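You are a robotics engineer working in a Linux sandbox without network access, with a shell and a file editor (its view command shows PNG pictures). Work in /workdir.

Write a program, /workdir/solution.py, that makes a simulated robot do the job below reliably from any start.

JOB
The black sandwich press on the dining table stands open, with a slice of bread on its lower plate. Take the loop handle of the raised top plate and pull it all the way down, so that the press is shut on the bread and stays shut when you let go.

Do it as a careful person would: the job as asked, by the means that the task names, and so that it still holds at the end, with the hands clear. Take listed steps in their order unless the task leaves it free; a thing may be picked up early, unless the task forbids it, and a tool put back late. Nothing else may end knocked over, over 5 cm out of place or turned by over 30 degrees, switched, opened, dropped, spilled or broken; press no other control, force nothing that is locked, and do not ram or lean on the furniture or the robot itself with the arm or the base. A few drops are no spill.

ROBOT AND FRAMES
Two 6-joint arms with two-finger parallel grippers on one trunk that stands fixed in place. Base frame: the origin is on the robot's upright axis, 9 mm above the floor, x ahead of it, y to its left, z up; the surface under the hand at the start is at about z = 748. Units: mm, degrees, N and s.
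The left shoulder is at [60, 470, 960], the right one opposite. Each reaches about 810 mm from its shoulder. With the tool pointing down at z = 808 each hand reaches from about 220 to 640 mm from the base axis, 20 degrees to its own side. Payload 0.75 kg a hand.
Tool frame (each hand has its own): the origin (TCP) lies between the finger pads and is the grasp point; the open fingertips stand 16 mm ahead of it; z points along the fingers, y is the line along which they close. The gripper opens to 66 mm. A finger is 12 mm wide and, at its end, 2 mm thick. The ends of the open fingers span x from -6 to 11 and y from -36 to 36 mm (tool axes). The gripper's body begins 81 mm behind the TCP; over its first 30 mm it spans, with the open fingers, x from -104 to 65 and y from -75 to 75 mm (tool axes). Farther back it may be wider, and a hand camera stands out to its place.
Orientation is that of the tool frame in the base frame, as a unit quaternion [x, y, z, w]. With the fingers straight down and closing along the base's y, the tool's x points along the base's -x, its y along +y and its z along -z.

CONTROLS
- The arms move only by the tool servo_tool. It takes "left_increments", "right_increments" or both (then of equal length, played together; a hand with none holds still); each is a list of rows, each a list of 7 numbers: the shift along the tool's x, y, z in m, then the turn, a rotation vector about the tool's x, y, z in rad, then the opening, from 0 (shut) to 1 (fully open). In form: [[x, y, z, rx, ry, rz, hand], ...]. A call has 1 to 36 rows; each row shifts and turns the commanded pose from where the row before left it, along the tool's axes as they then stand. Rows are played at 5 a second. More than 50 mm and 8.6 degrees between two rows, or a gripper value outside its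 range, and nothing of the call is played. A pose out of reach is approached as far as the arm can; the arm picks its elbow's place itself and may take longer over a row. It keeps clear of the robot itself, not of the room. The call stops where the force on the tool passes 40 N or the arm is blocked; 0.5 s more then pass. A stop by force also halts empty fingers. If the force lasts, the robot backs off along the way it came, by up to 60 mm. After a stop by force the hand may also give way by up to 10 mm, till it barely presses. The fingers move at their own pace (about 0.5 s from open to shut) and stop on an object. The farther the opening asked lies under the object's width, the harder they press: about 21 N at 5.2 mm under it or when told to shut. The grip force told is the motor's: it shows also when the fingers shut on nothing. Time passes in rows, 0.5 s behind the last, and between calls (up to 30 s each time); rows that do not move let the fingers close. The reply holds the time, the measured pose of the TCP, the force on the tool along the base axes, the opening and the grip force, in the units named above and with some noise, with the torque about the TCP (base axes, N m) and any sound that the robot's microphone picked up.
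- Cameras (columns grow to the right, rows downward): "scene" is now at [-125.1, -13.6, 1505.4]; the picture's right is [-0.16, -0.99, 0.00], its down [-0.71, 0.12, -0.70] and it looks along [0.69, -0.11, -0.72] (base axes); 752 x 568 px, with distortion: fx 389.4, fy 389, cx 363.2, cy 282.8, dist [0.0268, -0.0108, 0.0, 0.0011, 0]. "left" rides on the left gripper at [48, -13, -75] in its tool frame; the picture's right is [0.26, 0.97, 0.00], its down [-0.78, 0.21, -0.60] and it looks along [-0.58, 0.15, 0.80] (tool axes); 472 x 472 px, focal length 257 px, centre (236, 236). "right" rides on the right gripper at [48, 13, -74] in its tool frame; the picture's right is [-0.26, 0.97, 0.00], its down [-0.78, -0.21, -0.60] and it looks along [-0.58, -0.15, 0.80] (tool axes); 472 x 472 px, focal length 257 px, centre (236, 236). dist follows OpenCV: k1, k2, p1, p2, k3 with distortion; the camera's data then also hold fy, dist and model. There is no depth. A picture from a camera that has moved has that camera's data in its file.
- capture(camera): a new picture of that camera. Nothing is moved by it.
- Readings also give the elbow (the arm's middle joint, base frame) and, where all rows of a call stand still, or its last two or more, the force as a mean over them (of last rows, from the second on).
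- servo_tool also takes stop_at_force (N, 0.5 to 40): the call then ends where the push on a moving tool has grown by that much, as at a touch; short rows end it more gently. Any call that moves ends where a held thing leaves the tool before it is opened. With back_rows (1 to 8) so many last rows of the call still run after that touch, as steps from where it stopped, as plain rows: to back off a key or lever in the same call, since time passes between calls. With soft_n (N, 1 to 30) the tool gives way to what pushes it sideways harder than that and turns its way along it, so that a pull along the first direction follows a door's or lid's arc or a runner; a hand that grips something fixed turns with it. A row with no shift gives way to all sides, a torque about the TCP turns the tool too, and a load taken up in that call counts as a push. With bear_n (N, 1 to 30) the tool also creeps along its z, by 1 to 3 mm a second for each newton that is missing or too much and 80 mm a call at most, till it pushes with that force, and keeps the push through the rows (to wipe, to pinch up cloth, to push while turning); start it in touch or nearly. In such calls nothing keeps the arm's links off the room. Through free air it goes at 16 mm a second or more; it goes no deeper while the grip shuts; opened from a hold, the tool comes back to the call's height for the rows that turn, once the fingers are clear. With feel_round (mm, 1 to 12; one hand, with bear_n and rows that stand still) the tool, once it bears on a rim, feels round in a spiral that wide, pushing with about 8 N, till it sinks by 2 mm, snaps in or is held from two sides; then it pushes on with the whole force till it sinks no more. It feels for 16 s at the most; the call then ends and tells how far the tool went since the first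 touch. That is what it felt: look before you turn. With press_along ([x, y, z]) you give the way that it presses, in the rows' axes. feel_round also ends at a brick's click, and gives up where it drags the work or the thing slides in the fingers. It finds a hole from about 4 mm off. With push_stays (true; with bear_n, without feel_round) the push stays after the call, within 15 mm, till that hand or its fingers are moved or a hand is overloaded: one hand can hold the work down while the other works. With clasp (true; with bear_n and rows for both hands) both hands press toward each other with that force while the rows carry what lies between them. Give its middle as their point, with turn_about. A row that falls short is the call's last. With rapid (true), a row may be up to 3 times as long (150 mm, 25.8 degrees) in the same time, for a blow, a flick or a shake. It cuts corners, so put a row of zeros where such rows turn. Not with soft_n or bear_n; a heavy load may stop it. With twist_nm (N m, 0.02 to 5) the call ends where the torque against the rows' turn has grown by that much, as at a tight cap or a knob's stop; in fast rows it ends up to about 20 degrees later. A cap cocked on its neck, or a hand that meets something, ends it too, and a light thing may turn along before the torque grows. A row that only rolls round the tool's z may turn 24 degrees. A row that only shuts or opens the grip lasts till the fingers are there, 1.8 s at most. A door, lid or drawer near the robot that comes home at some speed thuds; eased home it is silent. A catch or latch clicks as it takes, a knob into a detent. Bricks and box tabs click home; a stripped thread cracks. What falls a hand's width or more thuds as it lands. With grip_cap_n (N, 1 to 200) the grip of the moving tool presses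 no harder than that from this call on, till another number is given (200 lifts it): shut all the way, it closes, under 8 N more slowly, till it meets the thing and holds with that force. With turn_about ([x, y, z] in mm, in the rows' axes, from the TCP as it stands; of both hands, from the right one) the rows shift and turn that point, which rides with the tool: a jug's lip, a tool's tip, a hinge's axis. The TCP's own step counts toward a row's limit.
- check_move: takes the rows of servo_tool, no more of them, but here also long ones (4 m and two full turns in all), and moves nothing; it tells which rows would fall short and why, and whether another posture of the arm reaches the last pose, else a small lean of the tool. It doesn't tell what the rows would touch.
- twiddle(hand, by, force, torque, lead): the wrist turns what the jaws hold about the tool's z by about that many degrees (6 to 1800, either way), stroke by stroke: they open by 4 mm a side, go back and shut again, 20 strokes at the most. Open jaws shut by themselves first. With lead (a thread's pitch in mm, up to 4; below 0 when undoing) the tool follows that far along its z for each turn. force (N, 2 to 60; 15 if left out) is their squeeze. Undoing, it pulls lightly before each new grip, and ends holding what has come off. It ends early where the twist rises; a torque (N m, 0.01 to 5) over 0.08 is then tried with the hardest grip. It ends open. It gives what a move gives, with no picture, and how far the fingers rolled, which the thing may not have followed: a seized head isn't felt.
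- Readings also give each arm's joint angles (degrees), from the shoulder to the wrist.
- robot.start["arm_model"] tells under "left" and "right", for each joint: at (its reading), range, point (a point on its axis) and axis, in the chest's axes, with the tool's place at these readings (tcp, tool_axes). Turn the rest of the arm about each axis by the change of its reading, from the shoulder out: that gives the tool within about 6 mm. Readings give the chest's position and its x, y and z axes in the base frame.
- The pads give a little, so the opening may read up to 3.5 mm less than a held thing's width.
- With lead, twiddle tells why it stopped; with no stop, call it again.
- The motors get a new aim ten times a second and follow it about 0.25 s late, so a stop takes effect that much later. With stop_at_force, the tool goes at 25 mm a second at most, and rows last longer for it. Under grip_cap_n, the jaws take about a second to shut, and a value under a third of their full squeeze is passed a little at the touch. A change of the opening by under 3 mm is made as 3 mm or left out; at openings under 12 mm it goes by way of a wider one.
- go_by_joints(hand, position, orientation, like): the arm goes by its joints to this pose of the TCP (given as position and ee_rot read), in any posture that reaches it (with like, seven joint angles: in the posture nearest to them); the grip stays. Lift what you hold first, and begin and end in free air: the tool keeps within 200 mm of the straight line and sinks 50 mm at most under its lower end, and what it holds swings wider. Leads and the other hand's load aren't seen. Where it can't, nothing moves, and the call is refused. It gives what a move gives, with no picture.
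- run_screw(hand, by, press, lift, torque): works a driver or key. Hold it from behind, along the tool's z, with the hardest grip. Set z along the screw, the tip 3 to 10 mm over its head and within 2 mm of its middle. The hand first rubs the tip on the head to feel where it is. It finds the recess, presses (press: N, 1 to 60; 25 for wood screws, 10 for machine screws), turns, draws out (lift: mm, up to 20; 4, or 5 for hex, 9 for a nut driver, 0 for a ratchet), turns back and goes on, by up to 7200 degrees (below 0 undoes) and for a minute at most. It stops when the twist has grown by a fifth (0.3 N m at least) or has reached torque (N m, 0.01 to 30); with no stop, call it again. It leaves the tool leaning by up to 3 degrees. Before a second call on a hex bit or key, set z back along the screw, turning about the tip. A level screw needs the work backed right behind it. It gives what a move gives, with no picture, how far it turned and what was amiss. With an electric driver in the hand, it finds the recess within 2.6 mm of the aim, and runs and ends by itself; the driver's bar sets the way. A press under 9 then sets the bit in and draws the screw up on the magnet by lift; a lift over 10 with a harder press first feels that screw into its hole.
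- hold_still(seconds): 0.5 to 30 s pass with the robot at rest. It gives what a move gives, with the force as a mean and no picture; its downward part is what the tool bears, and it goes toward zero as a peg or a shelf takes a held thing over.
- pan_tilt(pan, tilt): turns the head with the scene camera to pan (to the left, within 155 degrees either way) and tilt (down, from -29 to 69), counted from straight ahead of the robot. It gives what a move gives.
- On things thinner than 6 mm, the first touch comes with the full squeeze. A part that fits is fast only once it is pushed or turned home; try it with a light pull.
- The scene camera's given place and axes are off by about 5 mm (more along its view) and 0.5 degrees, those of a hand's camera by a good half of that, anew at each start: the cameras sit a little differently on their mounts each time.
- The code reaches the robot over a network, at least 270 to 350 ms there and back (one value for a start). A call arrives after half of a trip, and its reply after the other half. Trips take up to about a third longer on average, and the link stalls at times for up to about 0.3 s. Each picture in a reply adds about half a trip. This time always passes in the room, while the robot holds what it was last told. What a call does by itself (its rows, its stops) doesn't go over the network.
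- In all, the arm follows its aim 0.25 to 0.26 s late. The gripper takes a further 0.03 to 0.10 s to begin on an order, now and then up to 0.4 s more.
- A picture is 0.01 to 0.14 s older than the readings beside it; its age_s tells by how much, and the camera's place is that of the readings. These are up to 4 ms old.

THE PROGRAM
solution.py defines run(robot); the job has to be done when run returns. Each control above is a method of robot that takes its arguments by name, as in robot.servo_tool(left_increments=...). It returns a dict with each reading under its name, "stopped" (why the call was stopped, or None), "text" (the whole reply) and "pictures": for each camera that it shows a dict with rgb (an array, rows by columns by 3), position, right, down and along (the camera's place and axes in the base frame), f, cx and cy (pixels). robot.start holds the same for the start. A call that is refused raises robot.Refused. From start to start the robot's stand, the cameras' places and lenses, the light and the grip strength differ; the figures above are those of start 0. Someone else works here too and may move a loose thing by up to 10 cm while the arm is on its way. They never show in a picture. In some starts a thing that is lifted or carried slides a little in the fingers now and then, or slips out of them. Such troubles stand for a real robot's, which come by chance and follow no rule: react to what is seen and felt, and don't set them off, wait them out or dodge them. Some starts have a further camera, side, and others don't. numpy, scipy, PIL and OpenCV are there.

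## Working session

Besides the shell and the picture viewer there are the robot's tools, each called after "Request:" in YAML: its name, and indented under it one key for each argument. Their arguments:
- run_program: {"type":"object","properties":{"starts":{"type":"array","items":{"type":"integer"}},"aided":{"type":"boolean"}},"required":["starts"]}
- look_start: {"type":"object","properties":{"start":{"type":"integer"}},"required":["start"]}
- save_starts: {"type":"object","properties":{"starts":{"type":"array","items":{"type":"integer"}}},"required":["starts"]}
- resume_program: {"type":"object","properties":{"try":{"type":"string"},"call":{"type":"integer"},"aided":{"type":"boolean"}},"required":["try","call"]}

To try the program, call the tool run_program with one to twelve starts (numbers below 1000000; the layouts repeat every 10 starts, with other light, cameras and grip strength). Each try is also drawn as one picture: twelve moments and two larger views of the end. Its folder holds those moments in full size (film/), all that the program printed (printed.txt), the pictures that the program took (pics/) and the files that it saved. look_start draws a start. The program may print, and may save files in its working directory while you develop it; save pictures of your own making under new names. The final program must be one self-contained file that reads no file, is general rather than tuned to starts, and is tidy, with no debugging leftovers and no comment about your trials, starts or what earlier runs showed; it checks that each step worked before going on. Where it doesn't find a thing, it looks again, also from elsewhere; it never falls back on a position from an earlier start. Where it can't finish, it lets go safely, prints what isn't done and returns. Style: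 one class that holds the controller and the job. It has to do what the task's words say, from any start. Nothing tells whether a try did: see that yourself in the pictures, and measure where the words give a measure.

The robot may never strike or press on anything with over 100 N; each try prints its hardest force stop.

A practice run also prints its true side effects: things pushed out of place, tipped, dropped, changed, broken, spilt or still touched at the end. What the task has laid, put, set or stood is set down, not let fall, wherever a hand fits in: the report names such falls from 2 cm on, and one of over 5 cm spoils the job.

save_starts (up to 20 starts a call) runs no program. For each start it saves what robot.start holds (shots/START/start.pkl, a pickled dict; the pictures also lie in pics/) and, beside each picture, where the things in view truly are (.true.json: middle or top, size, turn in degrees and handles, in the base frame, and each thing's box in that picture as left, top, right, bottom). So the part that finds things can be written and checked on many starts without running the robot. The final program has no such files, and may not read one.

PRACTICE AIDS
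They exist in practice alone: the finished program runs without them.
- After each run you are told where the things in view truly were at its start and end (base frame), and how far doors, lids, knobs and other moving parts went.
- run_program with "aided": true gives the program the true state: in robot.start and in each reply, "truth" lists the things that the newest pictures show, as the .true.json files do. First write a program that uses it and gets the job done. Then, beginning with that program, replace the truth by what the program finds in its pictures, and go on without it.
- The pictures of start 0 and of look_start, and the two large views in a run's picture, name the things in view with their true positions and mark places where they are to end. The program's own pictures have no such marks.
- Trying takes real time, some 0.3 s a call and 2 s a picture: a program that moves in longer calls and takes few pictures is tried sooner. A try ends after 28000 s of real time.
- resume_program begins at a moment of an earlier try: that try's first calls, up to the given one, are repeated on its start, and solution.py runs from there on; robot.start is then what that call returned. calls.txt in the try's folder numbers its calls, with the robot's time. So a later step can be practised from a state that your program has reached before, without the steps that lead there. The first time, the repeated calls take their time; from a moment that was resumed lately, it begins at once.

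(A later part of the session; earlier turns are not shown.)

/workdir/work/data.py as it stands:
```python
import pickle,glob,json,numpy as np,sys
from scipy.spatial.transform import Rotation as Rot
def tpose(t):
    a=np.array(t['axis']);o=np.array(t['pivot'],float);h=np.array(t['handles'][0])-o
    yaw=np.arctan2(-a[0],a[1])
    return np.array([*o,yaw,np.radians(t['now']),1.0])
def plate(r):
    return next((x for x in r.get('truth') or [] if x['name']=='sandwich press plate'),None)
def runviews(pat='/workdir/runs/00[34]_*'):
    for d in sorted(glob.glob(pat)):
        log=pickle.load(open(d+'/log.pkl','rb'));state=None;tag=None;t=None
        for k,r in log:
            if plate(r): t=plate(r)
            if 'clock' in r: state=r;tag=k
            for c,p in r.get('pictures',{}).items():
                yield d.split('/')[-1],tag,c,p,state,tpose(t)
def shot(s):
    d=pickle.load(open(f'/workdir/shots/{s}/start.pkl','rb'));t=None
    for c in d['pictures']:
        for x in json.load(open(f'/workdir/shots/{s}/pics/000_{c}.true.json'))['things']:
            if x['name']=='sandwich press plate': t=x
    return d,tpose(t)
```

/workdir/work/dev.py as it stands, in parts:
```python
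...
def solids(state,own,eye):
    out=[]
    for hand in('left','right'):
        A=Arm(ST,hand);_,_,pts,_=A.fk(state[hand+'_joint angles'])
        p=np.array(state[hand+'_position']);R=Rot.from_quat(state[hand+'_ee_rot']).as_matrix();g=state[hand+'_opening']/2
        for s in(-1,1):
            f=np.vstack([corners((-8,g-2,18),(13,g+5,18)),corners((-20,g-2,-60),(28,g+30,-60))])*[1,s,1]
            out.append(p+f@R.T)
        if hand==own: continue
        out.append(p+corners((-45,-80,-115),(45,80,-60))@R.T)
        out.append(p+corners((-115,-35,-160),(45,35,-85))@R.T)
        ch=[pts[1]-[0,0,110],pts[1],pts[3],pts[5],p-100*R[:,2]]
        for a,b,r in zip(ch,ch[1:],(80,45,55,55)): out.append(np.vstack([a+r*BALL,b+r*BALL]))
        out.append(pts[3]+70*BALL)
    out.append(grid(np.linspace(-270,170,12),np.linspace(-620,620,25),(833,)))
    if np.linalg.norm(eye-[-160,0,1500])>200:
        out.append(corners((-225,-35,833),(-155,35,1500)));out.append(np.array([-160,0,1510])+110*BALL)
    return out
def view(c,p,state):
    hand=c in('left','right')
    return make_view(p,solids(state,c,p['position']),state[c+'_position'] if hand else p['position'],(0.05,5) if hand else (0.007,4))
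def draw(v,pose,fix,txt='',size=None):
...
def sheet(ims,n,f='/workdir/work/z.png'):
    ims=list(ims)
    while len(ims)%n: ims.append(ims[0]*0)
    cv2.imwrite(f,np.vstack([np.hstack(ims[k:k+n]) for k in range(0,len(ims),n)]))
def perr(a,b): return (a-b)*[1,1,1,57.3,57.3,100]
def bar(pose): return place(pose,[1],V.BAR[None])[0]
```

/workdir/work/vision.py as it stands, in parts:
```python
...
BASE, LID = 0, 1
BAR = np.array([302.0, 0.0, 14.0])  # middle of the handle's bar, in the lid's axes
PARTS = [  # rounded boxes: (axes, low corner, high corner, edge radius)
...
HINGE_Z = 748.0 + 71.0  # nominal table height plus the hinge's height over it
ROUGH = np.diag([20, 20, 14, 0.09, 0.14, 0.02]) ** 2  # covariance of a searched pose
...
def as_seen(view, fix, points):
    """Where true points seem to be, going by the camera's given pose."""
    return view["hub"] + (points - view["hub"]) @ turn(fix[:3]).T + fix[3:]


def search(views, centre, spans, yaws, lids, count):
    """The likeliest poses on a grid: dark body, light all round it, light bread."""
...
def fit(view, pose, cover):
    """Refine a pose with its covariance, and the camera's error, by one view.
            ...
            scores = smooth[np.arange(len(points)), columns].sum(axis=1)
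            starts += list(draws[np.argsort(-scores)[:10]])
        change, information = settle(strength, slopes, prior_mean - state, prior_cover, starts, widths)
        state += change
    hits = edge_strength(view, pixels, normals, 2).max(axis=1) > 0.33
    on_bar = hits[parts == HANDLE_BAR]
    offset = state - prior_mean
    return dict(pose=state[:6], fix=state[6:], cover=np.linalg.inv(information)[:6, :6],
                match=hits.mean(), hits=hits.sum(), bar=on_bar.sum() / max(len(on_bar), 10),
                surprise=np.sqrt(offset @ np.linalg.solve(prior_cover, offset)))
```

```bash
cd /workdir/work; python3 - <<'E'
s=open('vision.py').read()
a=s.index('BAR = np.array');b=s.index('HINGE_Z')
s=s[:a]+'''BAR = np.array([303.5, 0.0, 13.0])  # middle of the handle's bar, in the lid's axes
PARTS = [  # rounded boxes: (axes, low corner, high corner, edge radius)
    (LID, (293.1, -95, 2.6), (313.9, 95, 23.4), 10.4),  # handle bar
    (LID, (235, 94.1, 2.6), (294, 114.9, 23.4), 10.4),  # handle legs
    (LID, (235, -114.9, 2.6), (294, -94.1, 23.4), 10.4),
    (LID, (29, -145.5, -2), (248, 145.5, 43), 10),  # top plate
    (LID, (-8, -71, -8), (45, 71, 24), 5),  # hinge arm
    (BASE, (-11, -87, -66), (45, 87, 0), 7),  # hinge block
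    (BASE, (28, -145.5, -66), (248, 145.5, -15), 8),  # lower plate
]
HANDLE_BAR = 0  # index in PARTS
'''+s[b:]
open('vision.py','w').write(s)
E
cat > t2.py <<'E'
from dev import *
import collections
runs=collections.OrderedDict()
for run,tag,c,p,st,tp in runviews(): runs.setdefault(run,[]).append((tag,c,p,st,tp))
ims=[]
for run,L in runs.items():
    vs=[view(c,p,st) for tag,c,p,st,tp in L if tag=='start' and c in('scene','side')]
    if not vs: continue
    tp=L[0][4]
    c=search(vs,(620,0,HINGE_Z),(330,1200),np.radians(np.arange(-80,81,8)),np.radians([100,82,64]),4)[0]
    pose,cov=c,ROUGH
    for v in vs:
        r=fit(v,pose,cov);pose,cov=r['pose'],r['cover']
    print(run,perr(pose,tp),'sd',np.sqrt(np.diag(cov))*[1,1,1,57,57,100])
    nout=0
    for tag,c,p,st,tp in L:
        if c not in('left','right') or tag not in('far','mid','near','in','out'):continue
        v=view(c,p,st)
        if tag=='out' and not nout:
            pose=pose.copy();pose[4]=0.02;cov=cov+np.diag([10,10,0,.04,.08,0])**2;nout=1
        r=fit(v,pose,cov)
        if not r: print('   ',tag,None);continue
        pose,cov=r['pose'],r['cover']
        R=Rot.from_quat(st[c+'_ee_rot']).as_matrix();b=(as_seen(v,r['fix'],bar(pose))-st[c+'_position'])@R;bt=(bar(tp)-st[c+'_position'])@R
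        print('   ',tag,perr(pose,tp),'fix',r['fix']*np.repeat([57.3,1],3),'m%.2f n%d b%.2f s%.1f'%(r['match'],r['hits'],r['bar'],r['surprise']),'bar in tool',b,'by readings',bt)
        if run[-1] in '0458': ims.append(draw(v,pose,r['fix'],run+tag,(300,300)))
sheet(ims,6)
E
time python3 t2.py
```

```text
004_start20 [ 9.1  0.1 -3.9 -0.2  0.2  1.1] sd [8.1 6.  7.5 0.6 0.7 0.8]
    far [ 6.4 -1.2 -4.4 -0.3  0.1  1.1] fix [ 3.   0.5 -1.9 -1.7 -0.6 -0.9] m0.88 n142 b0.99 s1.4 bar in tool [  0.4  -8.9 206.1] by readings [ -5.5  -8.7 200.1]
    mid [ 5.1 -3.6 -5.1 -0.4  0.1  1.1] fix [ 3.4  0.5 -1.2 -1.3 -2.  -1.2] m0.83 n151 b0.99 s1.5 bar in tool [  6.2  -5.  115.8] by readings [ -0.7  -6.4 110.9]
    near [ 3.  -4.1 -5.2 -0.4  0.1  1. ] fix [ 2.8 -0.3 -2.4 -3.   0.1 -1.2] m0.83 n171 b0.94 s1.5 bar in tool [ 5.6 -3.5 46.2] by readings [-0.6 -6.  44.5]
    in [ 1.9 -4.4 -5.2 -0.5  0.2  0.9] fix [ 2.9  0.2 -2.4 -1.8 -0.1 -0.8] m0.51 n89 b0.56 s1.4 bar in tool [ 8.4 -2.2 -7.4] by readings [ 2.7 -5.3 -9.2]
    out [  2.7 -10.5  -5.2  -2.5   1.8   0.9] fix [-1.5 -2.9 -2.2 -0.7 -0.9  0. ] m0.88 n89 b0.98 s1.5 bar in tool [-0.3 -6.5 35.7] by readings [ 0.9 -1.7 39.1]
    out [  2.4 -13.2  -5.5  -2.6   1.5   0.9] fix [-0.2 -2.1 -1.9 -0.5 -2.  -3. ] m0.91 n106 b0.98 s1.4 bar in tool [ -1.   -9.7 157.8] by readings [ -4.9  -2.2 157.8]
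004_start22 [102.1 157.8  -3.2 -73.8  -2.7  -0.4] sd [13.5 12.7 10.6  1.9  0.9  1.7]
    far [ 89.1 150.2   2.2 -75.6  -2.8   0.1] fix [-0.4  1.4 -1.1 -2.7  1.2  0.3] m0.10 n14 b0.29 s1.8 bar in tool [-102.4  -16.1  239.3] by readings [ -3.1  -8.7 200.5]
    mid [100.3 152.1  -2.2 -76.3  -3.    0.3] fix [-1.3 -0.3 -1.8  4.6 -2.1 -1.6] m0.14 n22 b0.36 s1.9 bar in tool [-97.  -21.5 169. ] by readings [ -1.1  -6.8 110.7]
    near [105.7 149.   -4.9 -77.2  -3.1   0.6] fix [-1.5 -0.2 -3.1  2.8 -2.5 -1.8] m0.12 n23 b0.26 s1.7 bar in tool [-93.  -21.9 107.6] by readings [-0.4 -7.2 44.4]
    in [106.9 148.9  -6.4 -77.5  -3.2   0.7] fix [-1.   3.  -0.9  0.3 -0.2 -2.2] m0.08 n17 b0.10 s1.3 bar in tool [-97.9 -15.8  50.7] by readings [ 1.9 -6.3 -9.8]
    out [103.4 154.5  -7.6 -79.    4.3   1.3] fix [ 0.8  2.5  4.5 -1.9  0.9 -0.2] m0.16 n7 b0.00 s2.3 bar in tool [-465.3 -258.8  239.2] by readings [ 4.  -0.1 40.8]
    out [ 99.1 151.6 -10.1 -78.6   4.2   1.8] fix [-2.8  6.1 -0.2 -1.8 -0.9 -2.2] m0.11 n8 b0.00 s2.6 bar in tool [-418.5 -252.4  413.2] by readings [ -1.1  -1.3 158.5]
004_start23 [-0.6  3.8 -5.3 -0.3  0.4  0.1] sd [8.4 5.1 7.7 0.5 0.7 0.7]
    far [-4.   4.7  3.5 -0.2  0.3 -0.3] fix [-5.5 -2.8  2.9 -0.8  0.5  4.7] m0.94 n157 b1.00 s2.8 bar in tool [-15.8 -17.8 193. ] by readings [ -6.6  -8.2 198.7]
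    mid [-5.1  5.2  7.  -0.2  0.1 -0.5] fix [-5.7 -0.6  1.9 -0.9  0.4  4.2] m0.72 n141 b0.97 s2.4 bar in tool [-12.4 -12.6 101. ] by readings [ -5.4  -7.9 108.6]
    near [-4.3  5.6  6.3 -0.1  0.  -0.4] fix [-6.1 -3.3  2.3  0.   0.6 -1.6] m0.68 n152 b0.91 s2.6 bar in tool [-11.4 -10.7  37.9] by readings [-3.1 -9.  42.8]
    in [-4.3  5.3  5.8 -0.1 -0.1 -0.4] fix [-6.1 -3.3  0.9 -1.3 -0.6 -1.4] m0.61 n92 b0.70 s2.5 bar in tool [ -7.1  -6.4 -16.8] by readings [  0.1  -7.2 -10.2]
    out [-6.   9.6  5.6  0.6  1.2 -0.4] fix [-3.4 -4.2  5.4 -1.3  1.3 -1. ] m0.82 n93 b1.00 s2.9 bar in tool [-11.3   0.9  29.9] by readings [-2.2  0.5 40.6]
    out [-6.6 13.7  5.5  1.7  1.  -0.4] fix [-1.6 -4.7  4.5 -0.4 -0.1 -2.4] m0.97 n124 b1.00 s2.6 bar in tool [-16.   -9.4 147.8] by readings [ -8.   -2.6 157.2]
004_start24 [ 16.4   5.6 -12.2  -0.3  -0.1   1.1] sd [12.4  7.9 10.2  0.5  0.9  0.9]
    far [ 9.5  6.5 -8.4 -0.3  0.   0.6] fix [ 3.7  3.1 -0.4 -1.1  0.3  0.5] m0.90 n129 b0.99 s1.8 bar in tool [  8.7 -10.2 212.6] by readings [ -0.3   0.2 201.3]
    mid [ 6.4  6.7 -7.8 -0.3  0.2  0.4] fix [ 3.7  2.9 -0.5 -1.  -0.   0.2] m0.72 n127 b0.96 s1.7 bar in tool [  6.2   0.3 120.1] by readings [ -0.7   7.9 110.1]
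    near [ 4.   3.4 -7.8 -0.4  0.4  0.3] fix [ 3.7  1.9 -1.6 -2.4 -3.3 -0.4] m0.69 n143 b0.85 s1.9 bar in tool [-2.1 -0.5 50.4] by readings [-0.8  6.3 44. ]
    in [ 2.8  0.6 -7.5 -0.5  0.5  0.2] fix [ 3.9  1.4 -0.7 -1.9 -3.8  0.3] m0.68 n136 b0.77 s1.8 bar in tool [-5.   0.  -4.6] by readings [ -0.6   5.5 -10. ]
    out [-0.2 -8.4 -7.2 -1.3  1.4  0.1] fix [ 2.3  0.4 -2.1 -1.5 -1.5  0.4] m0.86 n93 b1.00 s1.5 bar in tool [-3.5 -4.1 48.7] by readings [-1.9 -2.2 50.6]
    out [-1.4 -9.7 -7.  -1.7  1.3  0.1] fix [ 2.3  0.8 -1.2 -1.7  0.3 -0.1] m0.99 n136 b1.00 s1.1 bar in tool [  3.9  -1.9 168.1] by readings [ -0.7   2.6 169.5]
004_start25 [-1.7 -0.1 -7.8 -0.   0.6 -0. ] sd [ 7.7  9.1 10.7  0.5  0.7  0.9]
    far [-3.8  0.5  3.3 -0.1  0.4 -0.5] fix [-3.8 -1.1 -1.9 -0.5 -1.   4. ] m0.88 n149 b1.00 s2.1 bar in tool [  9.8 -14.7 199.2] by readings [ -1.1   1.9 203.2]
    mid [-2.5 -1.6  5.8 -0.1  0.2 -0.5] fix [-2.7  0.5 -0.8  0.6 -1.8  3.5] m0.75 n138 b1.00 s1.5 bar in tool [  4.4 -14.1 110.3] by readings [ -1.8  -3.7 112.2]
    near [-0.7 -2.1  5.8 -0.1  0.1 -0.4] fix [-3.5  0.3 -0.8  1.6 -0.2  0.1] m0.67 n143 b0.95 s1.3 bar in tool [  1.8 -12.   45. ] by readings [-0.1 -5.3 44.9]
    in [-0.5 -1.9  5.8 -0.1  0.  -0.4] fix [-3.7  0.7 -2.3 -0.1  1.2 -0.4] m0.69 n107 b0.83 s1.6 bar in tool [ -0.7  -7.9 -10.5] by readings [-0.5 -4.4 -8.4]
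    out [ 3.8 -9.   6.1 -0.5  1.7 -0.5] fix [-3.8 -1.   1.3  0.1  0.4  0.6] m0.85 n86 b0.96 s1.5 bar in tool [ -7.1 -12.7  35.4] by readings [-5.8  5.6 45.3]
    out [ 3.4 -8.7  6.5 -0.4  1.5 -0.5] fix [-5.1 -2.8  0.2 -0.8 -0.   0. ] m0.61 n65 b1.00 s2.1 bar in tool [ -3.6 -22.2 153.4] by readings [ -6.7   7.8 163.5]
004_start26 [ 5.3 -3.5 -6.3 -0.5  0.1  0.1] sd [10.   7.4  9.4  0.5  0.9  0.9]
    far [ 5.  -7.9 -9.2 -0.5  0.1  0.4] fix [ 1.7 -0.8 -2.3 -1.1 -2.3 -1.4] m0.65 n100 b0.75 s1.4 bar in tool [-15.1   0.7 209.2] by readings [ -0.2   7.  199.9]
    mid [ 4.8 -8.  -9.  -0.5 -0.   0.4] fix [ 3.  -0.8 -0.6 -0.3 -0.2  0.1] m0.64 n116 b0.79 s1.1 bar in tool [ -5.5  -0.3 119.4] by readings [  0.7   4.8 110.7]
    near [ 5.7 -6.6 -8.6 -0.5 -0.1  0.4] fix [ 3.7 -0.2  1.8  0.7  1.3  1.1] m0.69 n127 b0.68 s1.5 bar in tool [ 0.3 -0.5 52.7] by readings [ 1.8  3.2 43.6]
    in [ 7.4 -5.8 -8.7 -0.4 -0.4  0.6] fix [ 3.3 -3.7  0.8  0.3  0.8  1. ] m0.60 n101 b0.57 s1.8 bar in tool [-2.1  1.1 -1.2] by readings [ 2.   4.2 -9.7]
    out [ 8.4  0.3 -8.  -1.7  0.6  0.5] fix [ 0.7 -2.5 -1.3 -0.8  0.8  1.5] m0.86 n78 b1.00 s1.4 bar in tool [ 8.   4.5 49.6] by readings [-2.9 -2.4 46.2]
    out [ 7.  -1.1 -7.6 -1.5  0.5  0.4] fix [ 2.2 -1.4 -0.7 -1.6 -1.1  0.4] m0.86 n105 b0.98 s1.1 bar in tool [  2.5   4.1 171. ] by readings [ -8.8  -1.2 166.1]
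004_start27 [11.   7.2 -3.  -0.7  0.1  0.4] sd [11.2  7.1  9.8  0.7  0.9  1.3]
    far [ 0.9  5.7  3.3 -0.7 -0.2 -0.4] fix [ 3.6  2.1  0.7 -2.9 -1.2  1.1] m0.99 n174 b1.00 s2.0 bar in tool [-17.1   3.1 197.2] by readings [ -4.3   1.  200.5]
    mid [-3.4  4.3  4.6 -0.6 -0.2 -0.7] fix [ 3.9  1.8  0.9 -2.9 -1.1 -0.1] m0.97 n195 b1.00 s1.8 bar in tool [-10.   -4.8 105.1] by readings [ -0.7  -6.6 111.9]
    near [-6.4  2.5  5.3 -0.6 -0.1 -0.9] fix [ 3.6  1.2 -0.3 -3.2 -1.8 -0.3] m0.92 n196 b0.96 s1.6 bar in tool [-5.4 -2.9 37. ] by readings [-1.6 -4.5 46.7]
    in [-7.8  0.7  5.4 -0.7 -0.  -1.1] fix [ 3.6  1.4 -0.5 -1.5 -2.5 -0.5] m0.51 n88 b0.67 s1.6 bar in tool [ -0.3  -3.1 -17.7] by readings [-0.2 -4.8 -8.6]
    out [-11.9  -2.    5.4  -2.5   1.5  -1.1] fix [ 0.1 -2.7 -1.4 -1.5 -0.3  0.1] m0.90 n99 b1.00 s1.3 bar in tool [-14.7   0.2  30. ] by readings [-1.  -1.2 43.2]
    out [-12.6  -3.5   4.9  -2.3   1.3  -1.1] fix [ 2.5 -1.  -0.4 -1.  -1.8 -3.1] m0.96 n127 b1.00 s1.4 bar in tool [-22.   -2.1 151.6] by readings [ -7.5  -3.5 162.7]
004_start28 [ 14.2  -4.  -22.8   0.1   0.9   0.7] sd [11.4  7.8  9.6  0.6  1.   0.8]
    far [ 0.6  2.6 -5.7  0.   0.6 -0.3] fix [-0.4  2.3  1.4 -1.4  1.9  4.8] m0.90 n139 b1.00 s2.4 bar in tool [ -8.1  -0.9 200. ] by readings [ -3.   -9.4 199.7]
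    mid [-1.8  5.  -3.1  0.1  0.6 -0.5] fix [-0.6  1.9  1.8 -1.1  1.8  2.3] m0.79 n157 b0.98 s1.3 bar in tool [ -6.9  -2.  107.1] by readings [ -1.4  -8.7 109.6]
    near [-1.4  7.4 -2.4  0.1  0.6 -0.6] fix [-1.3  1.6  0.3  0.2  2.9  1.3] m0.84 n176 b0.89 s1.1 bar in tool [-6.4 -2.2 39.4] by readings [ 0.7 -7.8 42.2]
    in [-1.1  8.1 -1.9  0.1  0.5 -0.6] fix [-1.8  1.2 -1.3 -0.2  2.1  1.4] m0.56 n97 b0.62 s1.1 bar in tool [ -6.3   0.3 -15.1] by readings [  1.4  -4.5 -11.7]
    out [ 0.5  8.  -1.5  1.3  0.9 -0.6] fix [-1.4  0.4  0.9 -0.5  0.6  0.6] m0.80 n83 b1.00 s0.8 bar in tool [-3.   4.2 42.5] by readings [-4.   3.1 47.3]
    out [-1.4  6.9 -1.2  1.3  0.4 -0.7] fix [-3.3  1.7 -1.5 -2.1 -0.1 -0.6] m0.93 n114 b0.98 s1.6 bar in tool [  8.7  -2.6 163. ] by readings [ -6.1  -4.8 165.8]
004_start29 [-8.7  5.6 -9.1  0.2  1.5 -1. ] sd [10.2  7.4  9.1  0.5  0.8  0.9]
    far [-14.1   4.2  -2.    0.2   1.3  -1.5] fix [-1.9 -0.5 -1.5 -1.4 -1.4  2.7] m0.65 n97 b0.70 s1.5 bar in tool [ -4.4  -7.6 194.4] by readings [ -0.1  -1.  202.1]
    mid [-14.9   2.8  -0.    0.2   1.1  -1.5] fix [-1.5 -1.1 -0.8 -1.  -1.2  2.2] m0.70 n133 b0.76 s1.0 bar in tool [ -2.5  -0.1 101.7] by readings [ -1.5   5.4 110.7]
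    near [-14.    1.    1.    0.2   1.   -1.5] fix [-1.3 -1.1  0.  -0.2 -1.7  2.7] m0.78 n152 b0.77 s1.0 bar in tool [-2.8  0.6 36.1] by readings [-1.6  5.2 44.5]
    in [-13.2   2.2   1.9   0.2   0.8  -1.4] fix [-1.5 -1.7  0.2 -0.1  1.5  3. ] m0.66 n103 b0.72 s1.2 bar in tool [  3.8   0.9 -18.2] by readings [ 0.4  5.4 -8.7]
    out [-16.5   2.5   2.1   2.2   1.7  -1.5] fix [ 0.9 -2.5 -0.4 -2.  -0.6 -0.2] m0.87 n103 b0.97 s1.4 bar in tool [-7.4 -9.4 30.4] by readings [ 2.8 -3.  43.2]
    out [-18.2   2.3   1.8   1.9   1.5  -1.5] fix [-1.1 -1.  -0.9 -2.2  0.8 -2.3] m0.91 n130 b1.00 s1.1 bar in tool [-14.5 -10.3 148.5] by readings [ -3.7  -1.8 160.5]
real	0m8.958s
user	0m16.645s
sys	0m0.235s
```

View /workdir/work/z.png

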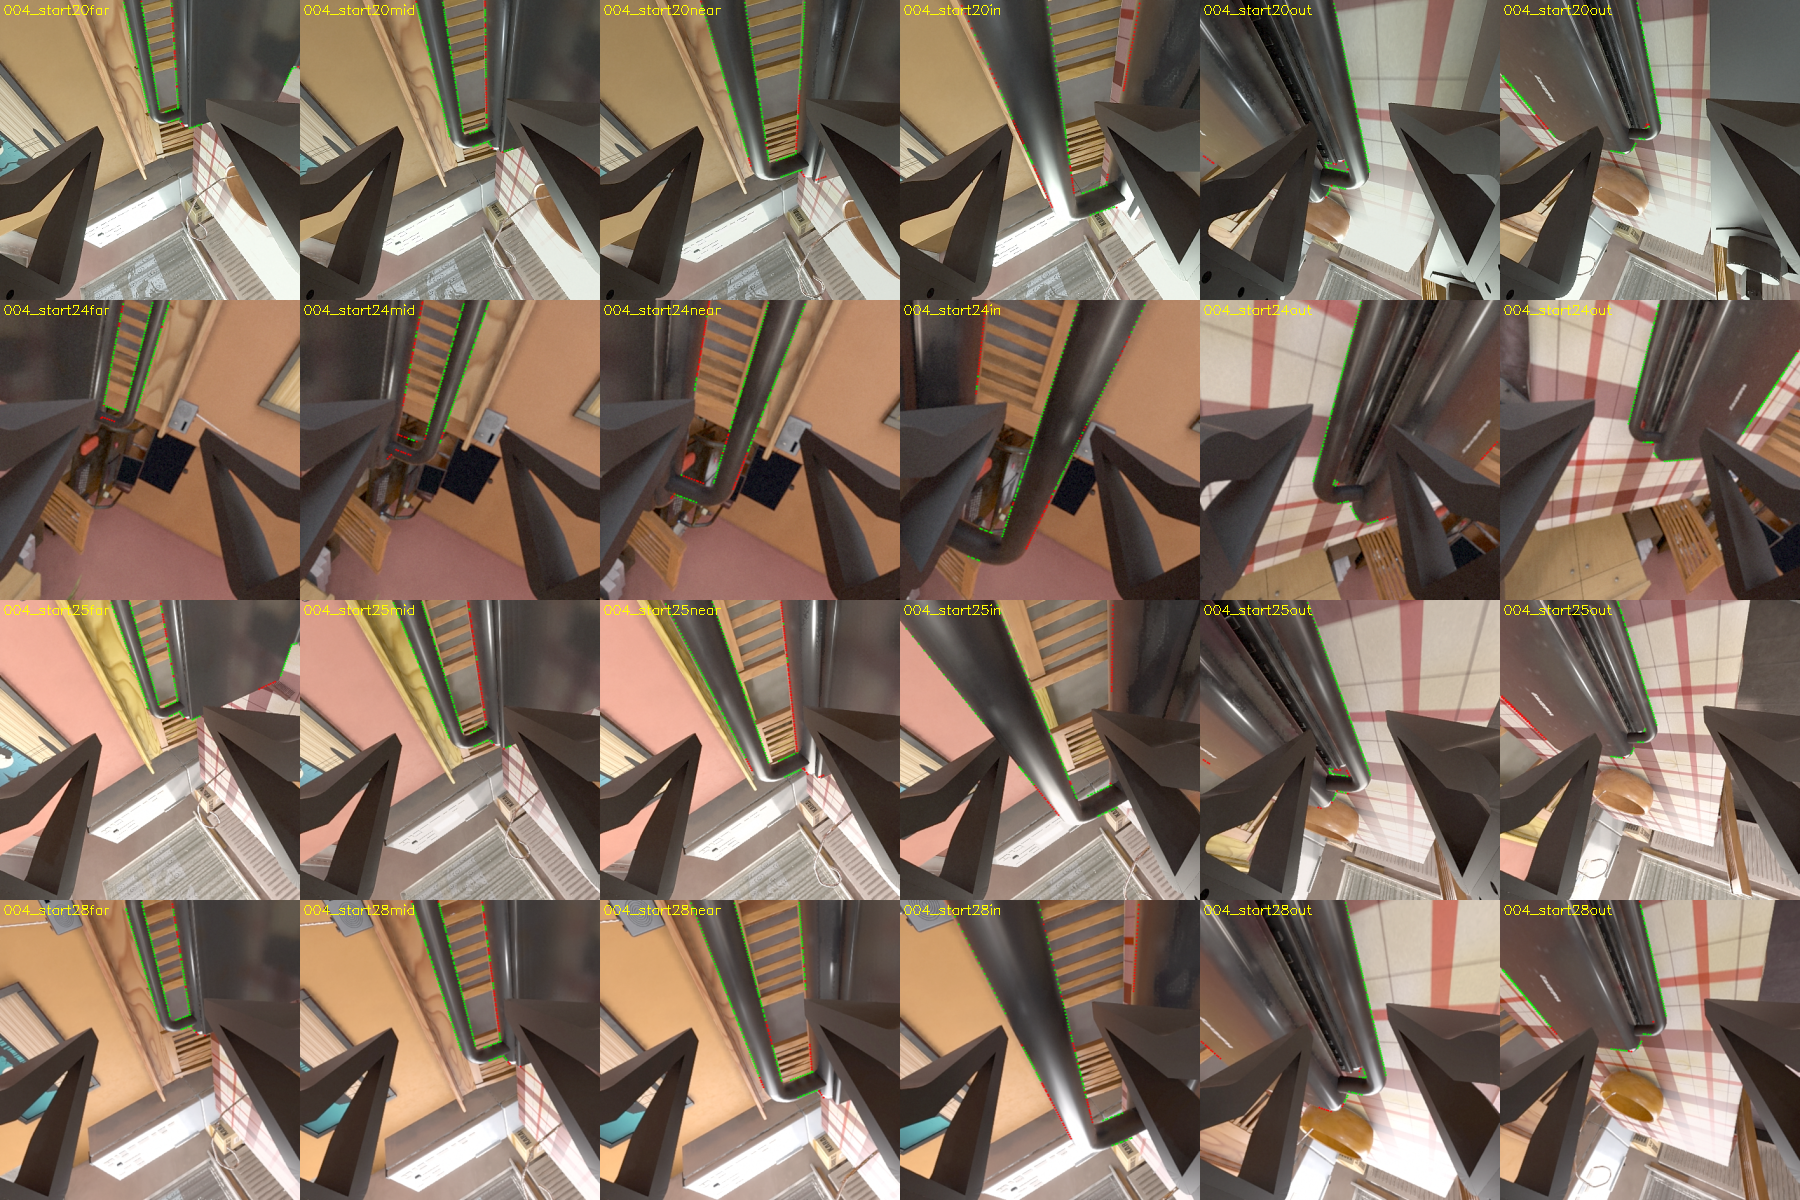

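Request:
save_starts:
  starts: [100,101,102,103,104,105,106,107,108,109,110,111,112,113,114,115,116,117,118,119]

```text
shots/100: start.pkl, pics/000_scene.true.json, pics/000_right.true.json, pics/000_left.true.json, pics/000_side.true.json
shots/101: start.pkl, pics/000_scene.true.json, pics/000_right.true.json, pics/000_left.true.json, pics/000_side.true.json
shots/102: start.pkl, pics/000_scene.true.json, pics/000_right.true.json, pics/000_left.true.json
shots/103: start.pkl, pics/000_scene.true.json, pics/000_right.true.json, pics/000_left.true.json, pics/000_side.true.json
shots/104: start.pkl, pics/000_scene.true.json, pics/000_right.true.json, pics/000_left.true.json, pics/000_side.true.json
shots/105: start.pkl, pics/000_scene.true.json, pics/000_right.true.json, pics/000_left.true.json, pics/000_side.true.json
shots/106: start.pkl, pics/000_scene.true.json, pics/000_right.true.json, pics/000_left.true.json, pics/000_side.true.json
shots/107: start.pkl, pics/000_scene.true.json, pics/000_right.true.json, pics/000_left.true.json
shots/108: start.pkl, pics/000_scene.true.json, pics/000_right.true.json, pics/000_left.true.json, pics/000_side.true.json
shots/109: start.pkl, pics/000_scene.true.json, pics/000_right.true.json, pics/000_left.true.json, pics/000_side.true.json
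shots/110: start.pkl, pics/000_scene.true.json, pics/000_right.true.json, pics/000_left.true.json
shots/111: start.pkl, pics/000_scene.true.json, pics/000_right.true.json, pics/000_left.true.json, pics/000_side.true.json
shots/112: start.pkl, pics/000_scene.true.json, pics/000_right.true.json, pics/000_left.true.json, pics/000_side.true.json
shots/113: start.pkl, pics/000_scene.true.json, pics/000_right.true.json, pics/000_left.true.json, pics/000_side.true.json
shots/114: start.pkl, pics/000_scene.true.json, pics/000_right.true.json, pics/000_left.true.json, pics/000_side.true.json
shots/115: start.pkl, pics/000_scene.true.json, pics/000_right.true.json, pics/000_left.true.json, pics/000_side.true.json
shots/116: start.pkl, pics/000_scene.true.json, pics/000_right.true.json, pics/000_left.true.json, pics/000_side.true.json
shots/117: start.pkl, pics/000_scene.true.json, pics/000_right.true.json, pics/000_left.true.json
shots/118: start.pkl, pics/000_scene.true.json, pics/000_right.true.json, pics/000_left.true.json, pics/000_side.true.json
shots/119: start.pkl, pics/000_scene.true.json, pics/000_right.true.json, pics/000_left.true.json
```

Request:
save_starts:
  starts: [120,121,122,123,124,125,126,127,128,129,130,131,132,133,134,135,136,137,138,139]

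```text
shots/120: start.pkl, pics/000_scene.true.json, pics/000_right.true.json, pics/000_left.true.json, pics/000_side.true.json
shots/121: start.pkl, pics/000_scene.true.json, pics/000_right.true.json, pics/000_left.true.json
shots/122: start.pkl, pics/000_scene.true.json, pics/000_right.true.json, pics/000_left.true.json, pics/000_side.true.json
shots/123: start.pkl, pics/000_scene.true.json, pics/000_right.true.json, pics/000_left.true.json, pics/000_side.true.json
shots/124: start.pkl, pics/000_scene.true.json, pics/000_right.true.json, pics/000_left.true.json, pics/000_side.true.json
shots/125: start.pkl, pics/000_scene.true.json, pics/000_right.true.json, pics/000_left.true.json, pics/000_side.true.json
shots/126: start.pkl, pics/000_scene.true.json, pics/000_right.true.json, pics/000_left.true.json, pics/000_side.true.json
shots/127: start.pkl, pics/000_scene.true.json, pics/000_right.true.json, pics/000_left.true.json, pics/000_side.true.json
shots/128: start.pkl, pics/000_scene.true.json, pics/000_right.true.json, pics/000_left.true.json, pics/000_side.true.json
shots/129: start.pkl, pics/000_scene.true.json, pics/000_right.true.json, pics/000_left.true.json, pics/000_side.true.json
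shots/130: start.pkl, pics/000_scene.true.json, pics/000_right.true.json, pics/000_left.true.json, pics/000_side.true.json
shots/131: start.pkl, pics/000_scene.true.json, pics/000_right.true.json, pics/000_left.true.json, pics/000_side.true.json
shots/132: start.pkl, pics/000_scene.true.json, pics/000_right.true.json, pics/000_left.true.json
shots/133: start.pkl, pics/000_scene.true.json, pics/000_right.true.json, pics/000_left.true.json, pics/000_side.true.json
shots/134: start.pkl, pics/000_scene.true.json, pics/000_right.true.json, pics/000_left.true.json, pics/000_side.true.json
shots/135: start.pkl, pics/000_scene.true.json, pics/000_right.true.json, pics/000_left.true.json, pics/000_side.true.json
shots/136: start.pkl, pics/000_scene.true.json, pics/000_right.true.json, pics/000_left.true.json, pics/000_side.true.json
shots/137: start.pkl, pics/000_scene.true.json, pics/000_right.true.json, pics/000_left.true.json
shots/138: start.pkl, pics/000_scene.true.json, pics/000_right.true.json, pics/000_left.true.json, pics/000_side.true.json
shots/139: start.pkl, pics/000_scene.true.json, pics/000_right.true.json, pics/000_left.true.json, pics/000_side.true.json
```

Request:
save_starts:
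  starts: [140,141,142,143,144,145,146,147,148,149,150,151,152,153,154,155,156,157,158,159]

```text
shots/140: start.pkl, pics/000_scene.true.json, pics/000_right.true.json, pics/000_left.true.json
shots/141: start.pkl, pics/000_scene.true.json, pics/000_right.true.json, pics/000_left.true.json, pics/000_side.true.json
shots/142: start.pkl, pics/000_scene.true.json, pics/000_right.true.json, pics/000_left.true.json
shots/143: start.pkl, pics/000_scene.true.json, pics/000_right.true.json, pics/000_left.true.json, pics/000_side.true.json
shots/144: start.pkl, pics/000_scene.true.json, pics/000_right.true.json, pics/000_left.true.json, pics/000_side.true.json
shots/145: start.pkl, pics/000_scene.true.json, pics/000_right.true.json, pics/000_left.true.json, pics/000_side.true.json
shots/146: start.pkl, pics/000_scene.true.json, pics/000_right.true.json, pics/000_left.true.json, pics/000_side.true.json
shots/147: start.pkl, pics/000_scene.true.json, pics/000_right.true.json, pics/000_left.true.json
shots/148: start.pkl, pics/000_scene.true.json, pics/000_right.true.json, pics/000_left.true.json, pics/000_side.true.json
shots/149: start.pkl, pics/000_scene.true.json, pics/000_right.true.json, pics/000_left.true.json
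shots/150: start.pkl, pics/000_scene.true.json, pics/000_right.true.json, pics/000_left.true.json, pics/000_side.true.json
shots/151: start.pkl, pics/000_scene.true.json, pics/000_right.true.json, pics/000_left.true.json, pics/000_side.true.json
shots/152: start.pkl, pics/000_scene.true.json, pics/000_right.true.json, pics/000_left.true.json, pics/000_side.true.json
shots/153: start.pkl, pics/000_scene.true.json, pics/000_right.true.json, pics/000_left.true.json
shots/154: start.pkl, pics/000_scene.true.json, pics/000_right.true.json, pics/000_left.true.json, pics/000_side.true.json
shots/155: start.pkl, pics/000_scene.true.json, pics/000_right.true.json, pics/000_left.true.json, pics/000_side.true.json
shots/156: start.pkl, pics/000_scene.true.json, pics/000_right.true.json, pics/000_left.true.json, pics/000_side.true.json
shots/157: start.pkl, pics/000_scene.true.json, pics/000_right.true.json, pics/000_left.true.json
shots/158: start.pkl, pics/000_scene.true.json, pics/000_right.true.json, pics/000_left.true.json
shots/159: start.pkl, pics/000_scene.true.json, pics/000_right.true.json, pics/000_left.true.json
```

Request:
save_starts:
  starts: [160,161,162,163,164,165,166,167,168,169,170,171,172,173,174,175,176,177,178,22]

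```text
shots/160: start.pkl, pics/000_scene.true.json, pics/000_right.true.json, pics/000_left.true.json, pics/000_side.true.json
shots/161: start.pkl, pics/000_scene.true.json, pics/000_right.true.json, pics/000_left.true.json, pics/000_side.true.json
shots/162: start.pkl, pics/000_scene.true.json, pics/000_right.true.json, pics/000_left.true.json
shots/163: start.pkl, pics/000_scene.true.json, pics/000_right.true.json, pics/000_left.true.json
shots/164: start.pkl, pics/000_scene.true.json, pics/000_right.true.json, pics/000_left.true.json, pics/000_side.true.json
shots/165: start.pkl, pics/000_scene.true.json, pics/000_right.true.json, pics/000_left.true.json, pics/000_side.true.json
shots/166: start.pkl, pics/000_scene.true.json, pics/000_right.true.json, pics/000_left.true.json, pics/000_side.true.json
shots/167: start.pkl, pics/000_scene.true.json, pics/000_right.true.json, pics/000_left.true.json, pics/000_side.true.json
shots/168: start.pkl, pics/000_scene.true.json, pics/000_right.true.json, pics/000_left.true.json, pics/000_side.true.json
shots/169: start.pkl, pics/000_scene.true.json, pics/000_right.true.json, pics/000_left.true.json, pics/000_side.true.json
shots/170: start.pkl, pics/000_scene.true.json, pics/000_right.true.json, pics/000_left.true.json, pics/000_side.true.json
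shots/171: start.pkl, pics/000_scene.true.json, pics/000_right.true.json, pics/000_left.true.json, pics/000_side.true.json
shots/172: start.pkl, pics/000_scene.true.json, pics/000_right.true.json, pics/000_left.true.json, pics/000_side.true.json
shots/173: start.pkl, pics/000_scene.true.json, pics/000_right.true.json, pics/000_left.true.json, pics/000_side.true.json
shots/174: start.pkl, pics/000_scene.true.json, pics/000_right.true.json, pics/000_left.true.json, pics/000_side.true.json
shots/175: start.pkl, pics/000_scene.true.json, pics/000_right.true.json, pics/000_left.true.json, pics/000_side.true.json
shots/176: start.pkl, pics/000_scene.true.json, pics/000_right.true.json, pics/000_left.true.json, pics/000_side.true.json
shots/177: start.pkl, pics/000_scene.true.json, pics/000_right.true.json, pics/000_left.true.json
shots/178: start.pkl, pics/000_scene.true.json, pics/000_right.true.json, pics/000_left.true.json, pics/000_side.true.json
shots/22: start.pkl, pics/000_scene.true.json, pics/000_right.true.json, pics/000_left.true.json
```

```bash
cd /workdir/work; python3 - <<'E'
s=open('vision.py').read()
s=s.replace("match=hits.mean(), hits=hits.sum(),","match=hits.mean(), hits=hits.sum(), points=len(hits),")
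s+='''

def fit_all(views, pose, cover):
    """Fit the views one after another; a view that disagrees counts against the pose."""
    result = dict(pose=pose, cover=cover, hits=0, points=0, fits=[])
    for view in views:
        found = fit(view, result["pose"], result["cover"])
        if found:
            result["hits"] += found["hits"]
            result["points"] += found["points"]
            if found["match"] > 0.4:
                result.update(pose=found["pose"], cover=found["cover"])
                result["fits"].append((view, found))
    result["match"] = result["hits"] / max(result["points"], 1)
    result["score"] = result["hits"] - 0.7 * (result["points"] - result["hits"])
    return result
'''
open('vision.py','w').write(s)
E
cat > t3.py <<'E'
from dev import *
import os,sys,time
cv2.setNumThreads(1)
ss=sorted(int(x) for x in os.listdir('../shots'))[int(sys.argv[1])::2]
for s in ss:
    d,tp=shot(s);t=time.time()
    vs=[view(c,d['pictures'][c],d) for c in('scene','side') if c in d['pictures']]
    hv=[view(c,d['pictures'][c],d) for c in('left','right')]
    cs=search(vs,(620,0,HINGE_Z),(330,1200),np.radians(np.arange(-80,81,8)),np.radians([100,85,70,55]),8)
    rs=sorted([fit_all(vs+hv,c,ROUGH) for c in cs],key=lambda r:-r['score'])
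    p=rs[0]['pose'].copy();p[2]=HINGE_Z;p[5]=1
    r=max(rs[0],fit_all(vs+hv,p,ROUGH),key=lambda r:r['score'])
    bad=[x for x in rs if np.linalg.norm(bar(x['pose'])-bar(tp))>60 or abs(x['pose'][3]-tp[3])>0.17]
    print('%3d'%s,len(vs),'sc %4d m%.2f'%(r['score'],r['match']),'bar err %3d'%np.linalg.norm(bar(r['pose'])-bar(tp)),perr(r['pose'],tp),' '.join('%d/%d'%(f['hits'],f['points']) for v,f in r['fits']),'| bad',('sc %d m%.2f'%(bad[0]['score'],bad[0]['match']),perr(bad[0]['pose'],tp)[:5].round()) if bad else '','t%.1f'%(time.time()-t))
E
export OMP_NUM_THREADS=1 OPENBLAS_NUM_THREADS=1; python3 t3.py 0 > a0.txt & python3 t3.py 1 > a1.txt; wait; cat a0.txt a1.txt | sort -k4 -n | sed 's/array//' | awk 'NR<=24'; echo; cat a0.txt a1.txt | sort -k8 -n | tail -8| sed 's/array//'; echo;  cat a0.txt a1.txt | grep -o "bad ('sc.*" | sort -k3 -n | tail -8
```

```text
 10 1 sc   62 m0.72 bar err  20 [-15.8  -7.5   1.    0.6  -0.5  -1.1] 57/85 29/35 | bad ('sc -17 m0.22', ([-269.,  -42.,    0.,  -59.,  -15.])) t1.3
142 1 sc   76 m0.71 bar err  21 [ -7.9 -19.7   1.5   0.4  -0.6  -0.5] 107/151 | bad ('sc -14 m0.36', ([-100., -130.,   -2.,  -85.,  -24.])) t1.2
132 1 sc  101 m0.74 bar err  16 [-11.4 -12.8  -3.4   0.8   0.6  -0.8] 134/180 | bad ('sc -5 m0.39', ([-29., -32.,  -1., -10., -30.])) t1.2
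149 1 sc  117 m0.80 bar err  16 [ 9.4 13.5  0.3  0.1 -0.  -0.4] 106/141 37/38 | bad ('sc -44 m0.24', ([ 78., -81.,  -1.,  26.,   0.])) t1.7
162 1 sc  125 m0.78 bar err  30 [12.6 23.7 -4.6  0.5  1.1  0.5] 141/171 16/31 | bad ('sc -10 m0.38', ([ 20.,  35.,  -3.,   3., -30.])) t1.4
121 1 sc  136 m0.82 bar err  25 [-21.7  -0.5   6.6  -0.5  -0.6  -1.2] 133/162 28/34 | bad ('sc -31 m0.25', ([188., 125.,   0.,  85., -15.])) t1.1
 22 1 sc  137 m0.81 bar err  18 [ 1.1 16.  -4.4  1.4  0.6 -0.2] 143/173 22/31 | bad ('sc -36 m0.26', ([211., 148.,  -1.,  78., -15.])) t1.1
102 1 sc  137 m0.86 bar err  28 [10.1 24.2 -1.6  0.4  0.7  0.6] 125/151 31/31 | bad ('sc -8 m0.38', ([-29.,   4.,  -1., -18., -30.])) t1.1
159 1 sc  139 m0.82 bar err  17 [ 15.8 -10.4  -0.1   0.2  -0.3   0.3] 129/165 36/37 | bad ('sc 26 m0.52', ([ 27., -13.,  -1.,   2., -45.])) t1.4
173 2 sc  147 m0.65 bar err  31 [ 14.9 -29.9  -8.7   0.4  -2.5  -2.1] 113/220 125/148 | bad ('sc -62 m0.28', ([ 29.,   0.,  -9.,   2., -45.])) t2.1
147 1 sc  155 m0.85 bar err  16 [14.1  8.1 -4.9 -0.2 -0.1  0. ] 160/179 18/31 | bad ('sc 86 m0.75', ([  4.,  15.,  -0.,   1., -17.])) t1.5
163 1 sc  163 m0.89 bar err  23 [22.2 -6.8 -5.3  0.9  0.  -0.6] 178/199 | bad ('sc -4 m0.40', ([ -79., -108.,   -9.,  -78.,  -15.])) t1.4
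133 2 sc  166 m0.73 bar err  15 [12.1 -0.8 -5.4  0.2  0.5  0.3] 130/140 74/146 22/25 | bad ('sc -105 m0.16', ([281., 228.,  -9., -54.,   0.])) t1.9
153 1 sc  171 m0.89 bar err  18 [  8.9   5.2 -11.    0.8   0.2  -1.1] 150/170 37/39 | bad ('sc -11 m0.36', ([-91., -96.,  -9., -78., -15.])) t1.6
177 1 sc  176 m0.84 bar err  15 [-14.4  -9.4   1.7  -0.    0.4  -1.4] 178/211 26/32 | bad ('sc 57 m0.56', ([-18., -13.,   6.,  -1., -18.])) t1.3
  0 1 sc  182 m0.89 bar err  15 [ 5.5 -4.8  0.7 -0.8  1.7 -0.5] 200/225 | bad ('sc 61 m0.58', ([  7.,  -8.,   3.,  -1., -22.])) t1.3
157 1 sc  184 m0.92 bar err  12 [-7.  11.1 -3.   0.9  0.5 -0.6] 169/181 27/31 | bad ('sc 54 m0.60', ([-103.,  105.,   -6.,   88.,    8.])) t1.4
119 1 sc  187 m0.76 bar err  11 [-9.8  6.9  2.8  1.3  0.9 -1.3] 206/280 35/38 | bad ('sc 106 m0.67', ([ 11.,   4.,  -0.,   1., -16.])) t1.6
117 1 sc  188 m0.92 bar err   6 [-7.1  3.3 -4.1 -0.   0.4  0.7] 169/185 31/32 | bad ('sc 137 m0.89', ([-10.,  -0.,  -4.,  -0.,  -9.])) t1.4
137 1 sc  197 m0.95 bar err  13 [-12.2   7.7  -2.6   0.4   0.4  -1. ] 178/185 27/31 | bad ('sc 120 m0.93', ([-13.,  12.,  -4.,   1., -10.])) t1.3
 13 1 sc  202 m0.97 bar err  12 [ 4.1  1.2 -7.5 -0.2  0.8 -0.2] 174/177 33/36 | bad ('sc 99 m0.70', ([ 14.,   5., -11.,   1., -21.])) t1.4
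161 2 sc  202 m0.88 bar err  25 [ 6.4 19.  -8.5  2.1  0.3 -0.7] 149/164 52/59 24/34 | bad ('sc 70 m0.57', ([ -2.,  -7.,  -2.,  -1., -13.])) t2.0
  5 2 sc  205 m0.62 bar err   7 [-1.  -5.2 -5.4 -0.2  0.1  0.5] 102/201 74/143 186/242 | bad ('sc -55 m0.34', ([  7., 144.,  -8.,  93.,   1.])) t2.4
126 2 sc  205 m0.71 bar err   9 [ 5.   5.9 -9.8 -0.1 -0.7  0.5] 180/212 72/95 | bad ('sc 25 m0.46', ([-124.,  119.,    1.,   88.,  -47.])) t2.2

152 2 sc  269 m0.90 bar err  23 [ -5.7  16.6 -12.4   0.8   0.3  -0.6] 133/146 160/180 | bad ('sc 4 m0.42', ([ -4.,  33.,  -3.,   2., -18.])) t2.0
163 1 sc  163 m0.89 bar err  23 [22.2 -6.8 -5.3  0.9  0.  -0.6] 178/199 | bad ('sc -4 m0.40', ([ -79., -108.,   -9.,  -78.,  -15.])) t1.4
121 1 sc  136 m0.82 bar err  25 [-21.7  -0.5   6.6  -0.5  -0.6  -1.2] 133/162 28/34 | bad ('sc -31 m0.25', ([188., 125.,   0.,  85., -15.])) t1.1
161 2 sc  202 m0.88 bar err  25 [ 6.4 19.  -8.5  2.1  0.3 -0.7] 149/164 52/59 24/34 | bad ('sc 70 m0.57', ([ -2.,  -7.,  -2.,  -1., -13.])) t2.0
102 1 sc  137 m0.86 bar err  28 [10.1 24.2 -1.6  0.4  0.7  0.6] 125/151 31/31 | bad ('sc -8 m0.38', ([-29.,   4.,  -1., -18., -30.])) t1.1
162 1 sc  125 m0.78 bar err  30 [12.6 23.7 -4.6  0.5  1.1  0.5] 141/171 16/31 | bad ('sc -10 m0.38', ([ 20.,  35.,  -3.,   3., -30.])) t1.4
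173 2 sc  147 m0.65 bar err  31 [ 14.9 -29.9  -8.7   0.4  -2.5  -2.1] 113/220 125/148 | bad ('sc -62 m0.28', ([ 29.,   0.,  -9.,   2., -45.])) t2.1
130 2 sc  315 m0.78 bar err  35 [-15.5  -9.9  -4.1   0.4  -3.2  -2.5] 139/213 230/257 23/32 | bad ('sc 72 m0.50', ([ -2., -17.,   3.,   0., -14.])) t2.3

bad ('sc 228 m0.63', array([ -7., -15.,   2.,  -3., -14.])) t2.3
bad ('sc 228 m0.68', array([-19.,  -8., -14.,  -2., -12.])) t2.2
bad ('sc 235 m0.76', array([  2.,  -1., -10.,   1., -12.])) t2.3
bad ('sc 249 m0.68', array([ -9.,   8.,  10.,   0., -21.])) t2.3
bad ('sc 254 m0.65', array([  3.,  -2.,  -2.,  -1., -12.])) t2.6
bad ('sc 298 m0.83', array([  9.,  -2.,  -3.,   1., -15.])) t2.3
bad ('sc 299 m0.70', array([  6.,  -0.,  -1.,  -0., -13.])) t2.4
bad ('sc 309 m0.75', array([-26., -11.,   4.,  -2.,  -7.])) t2.4
```

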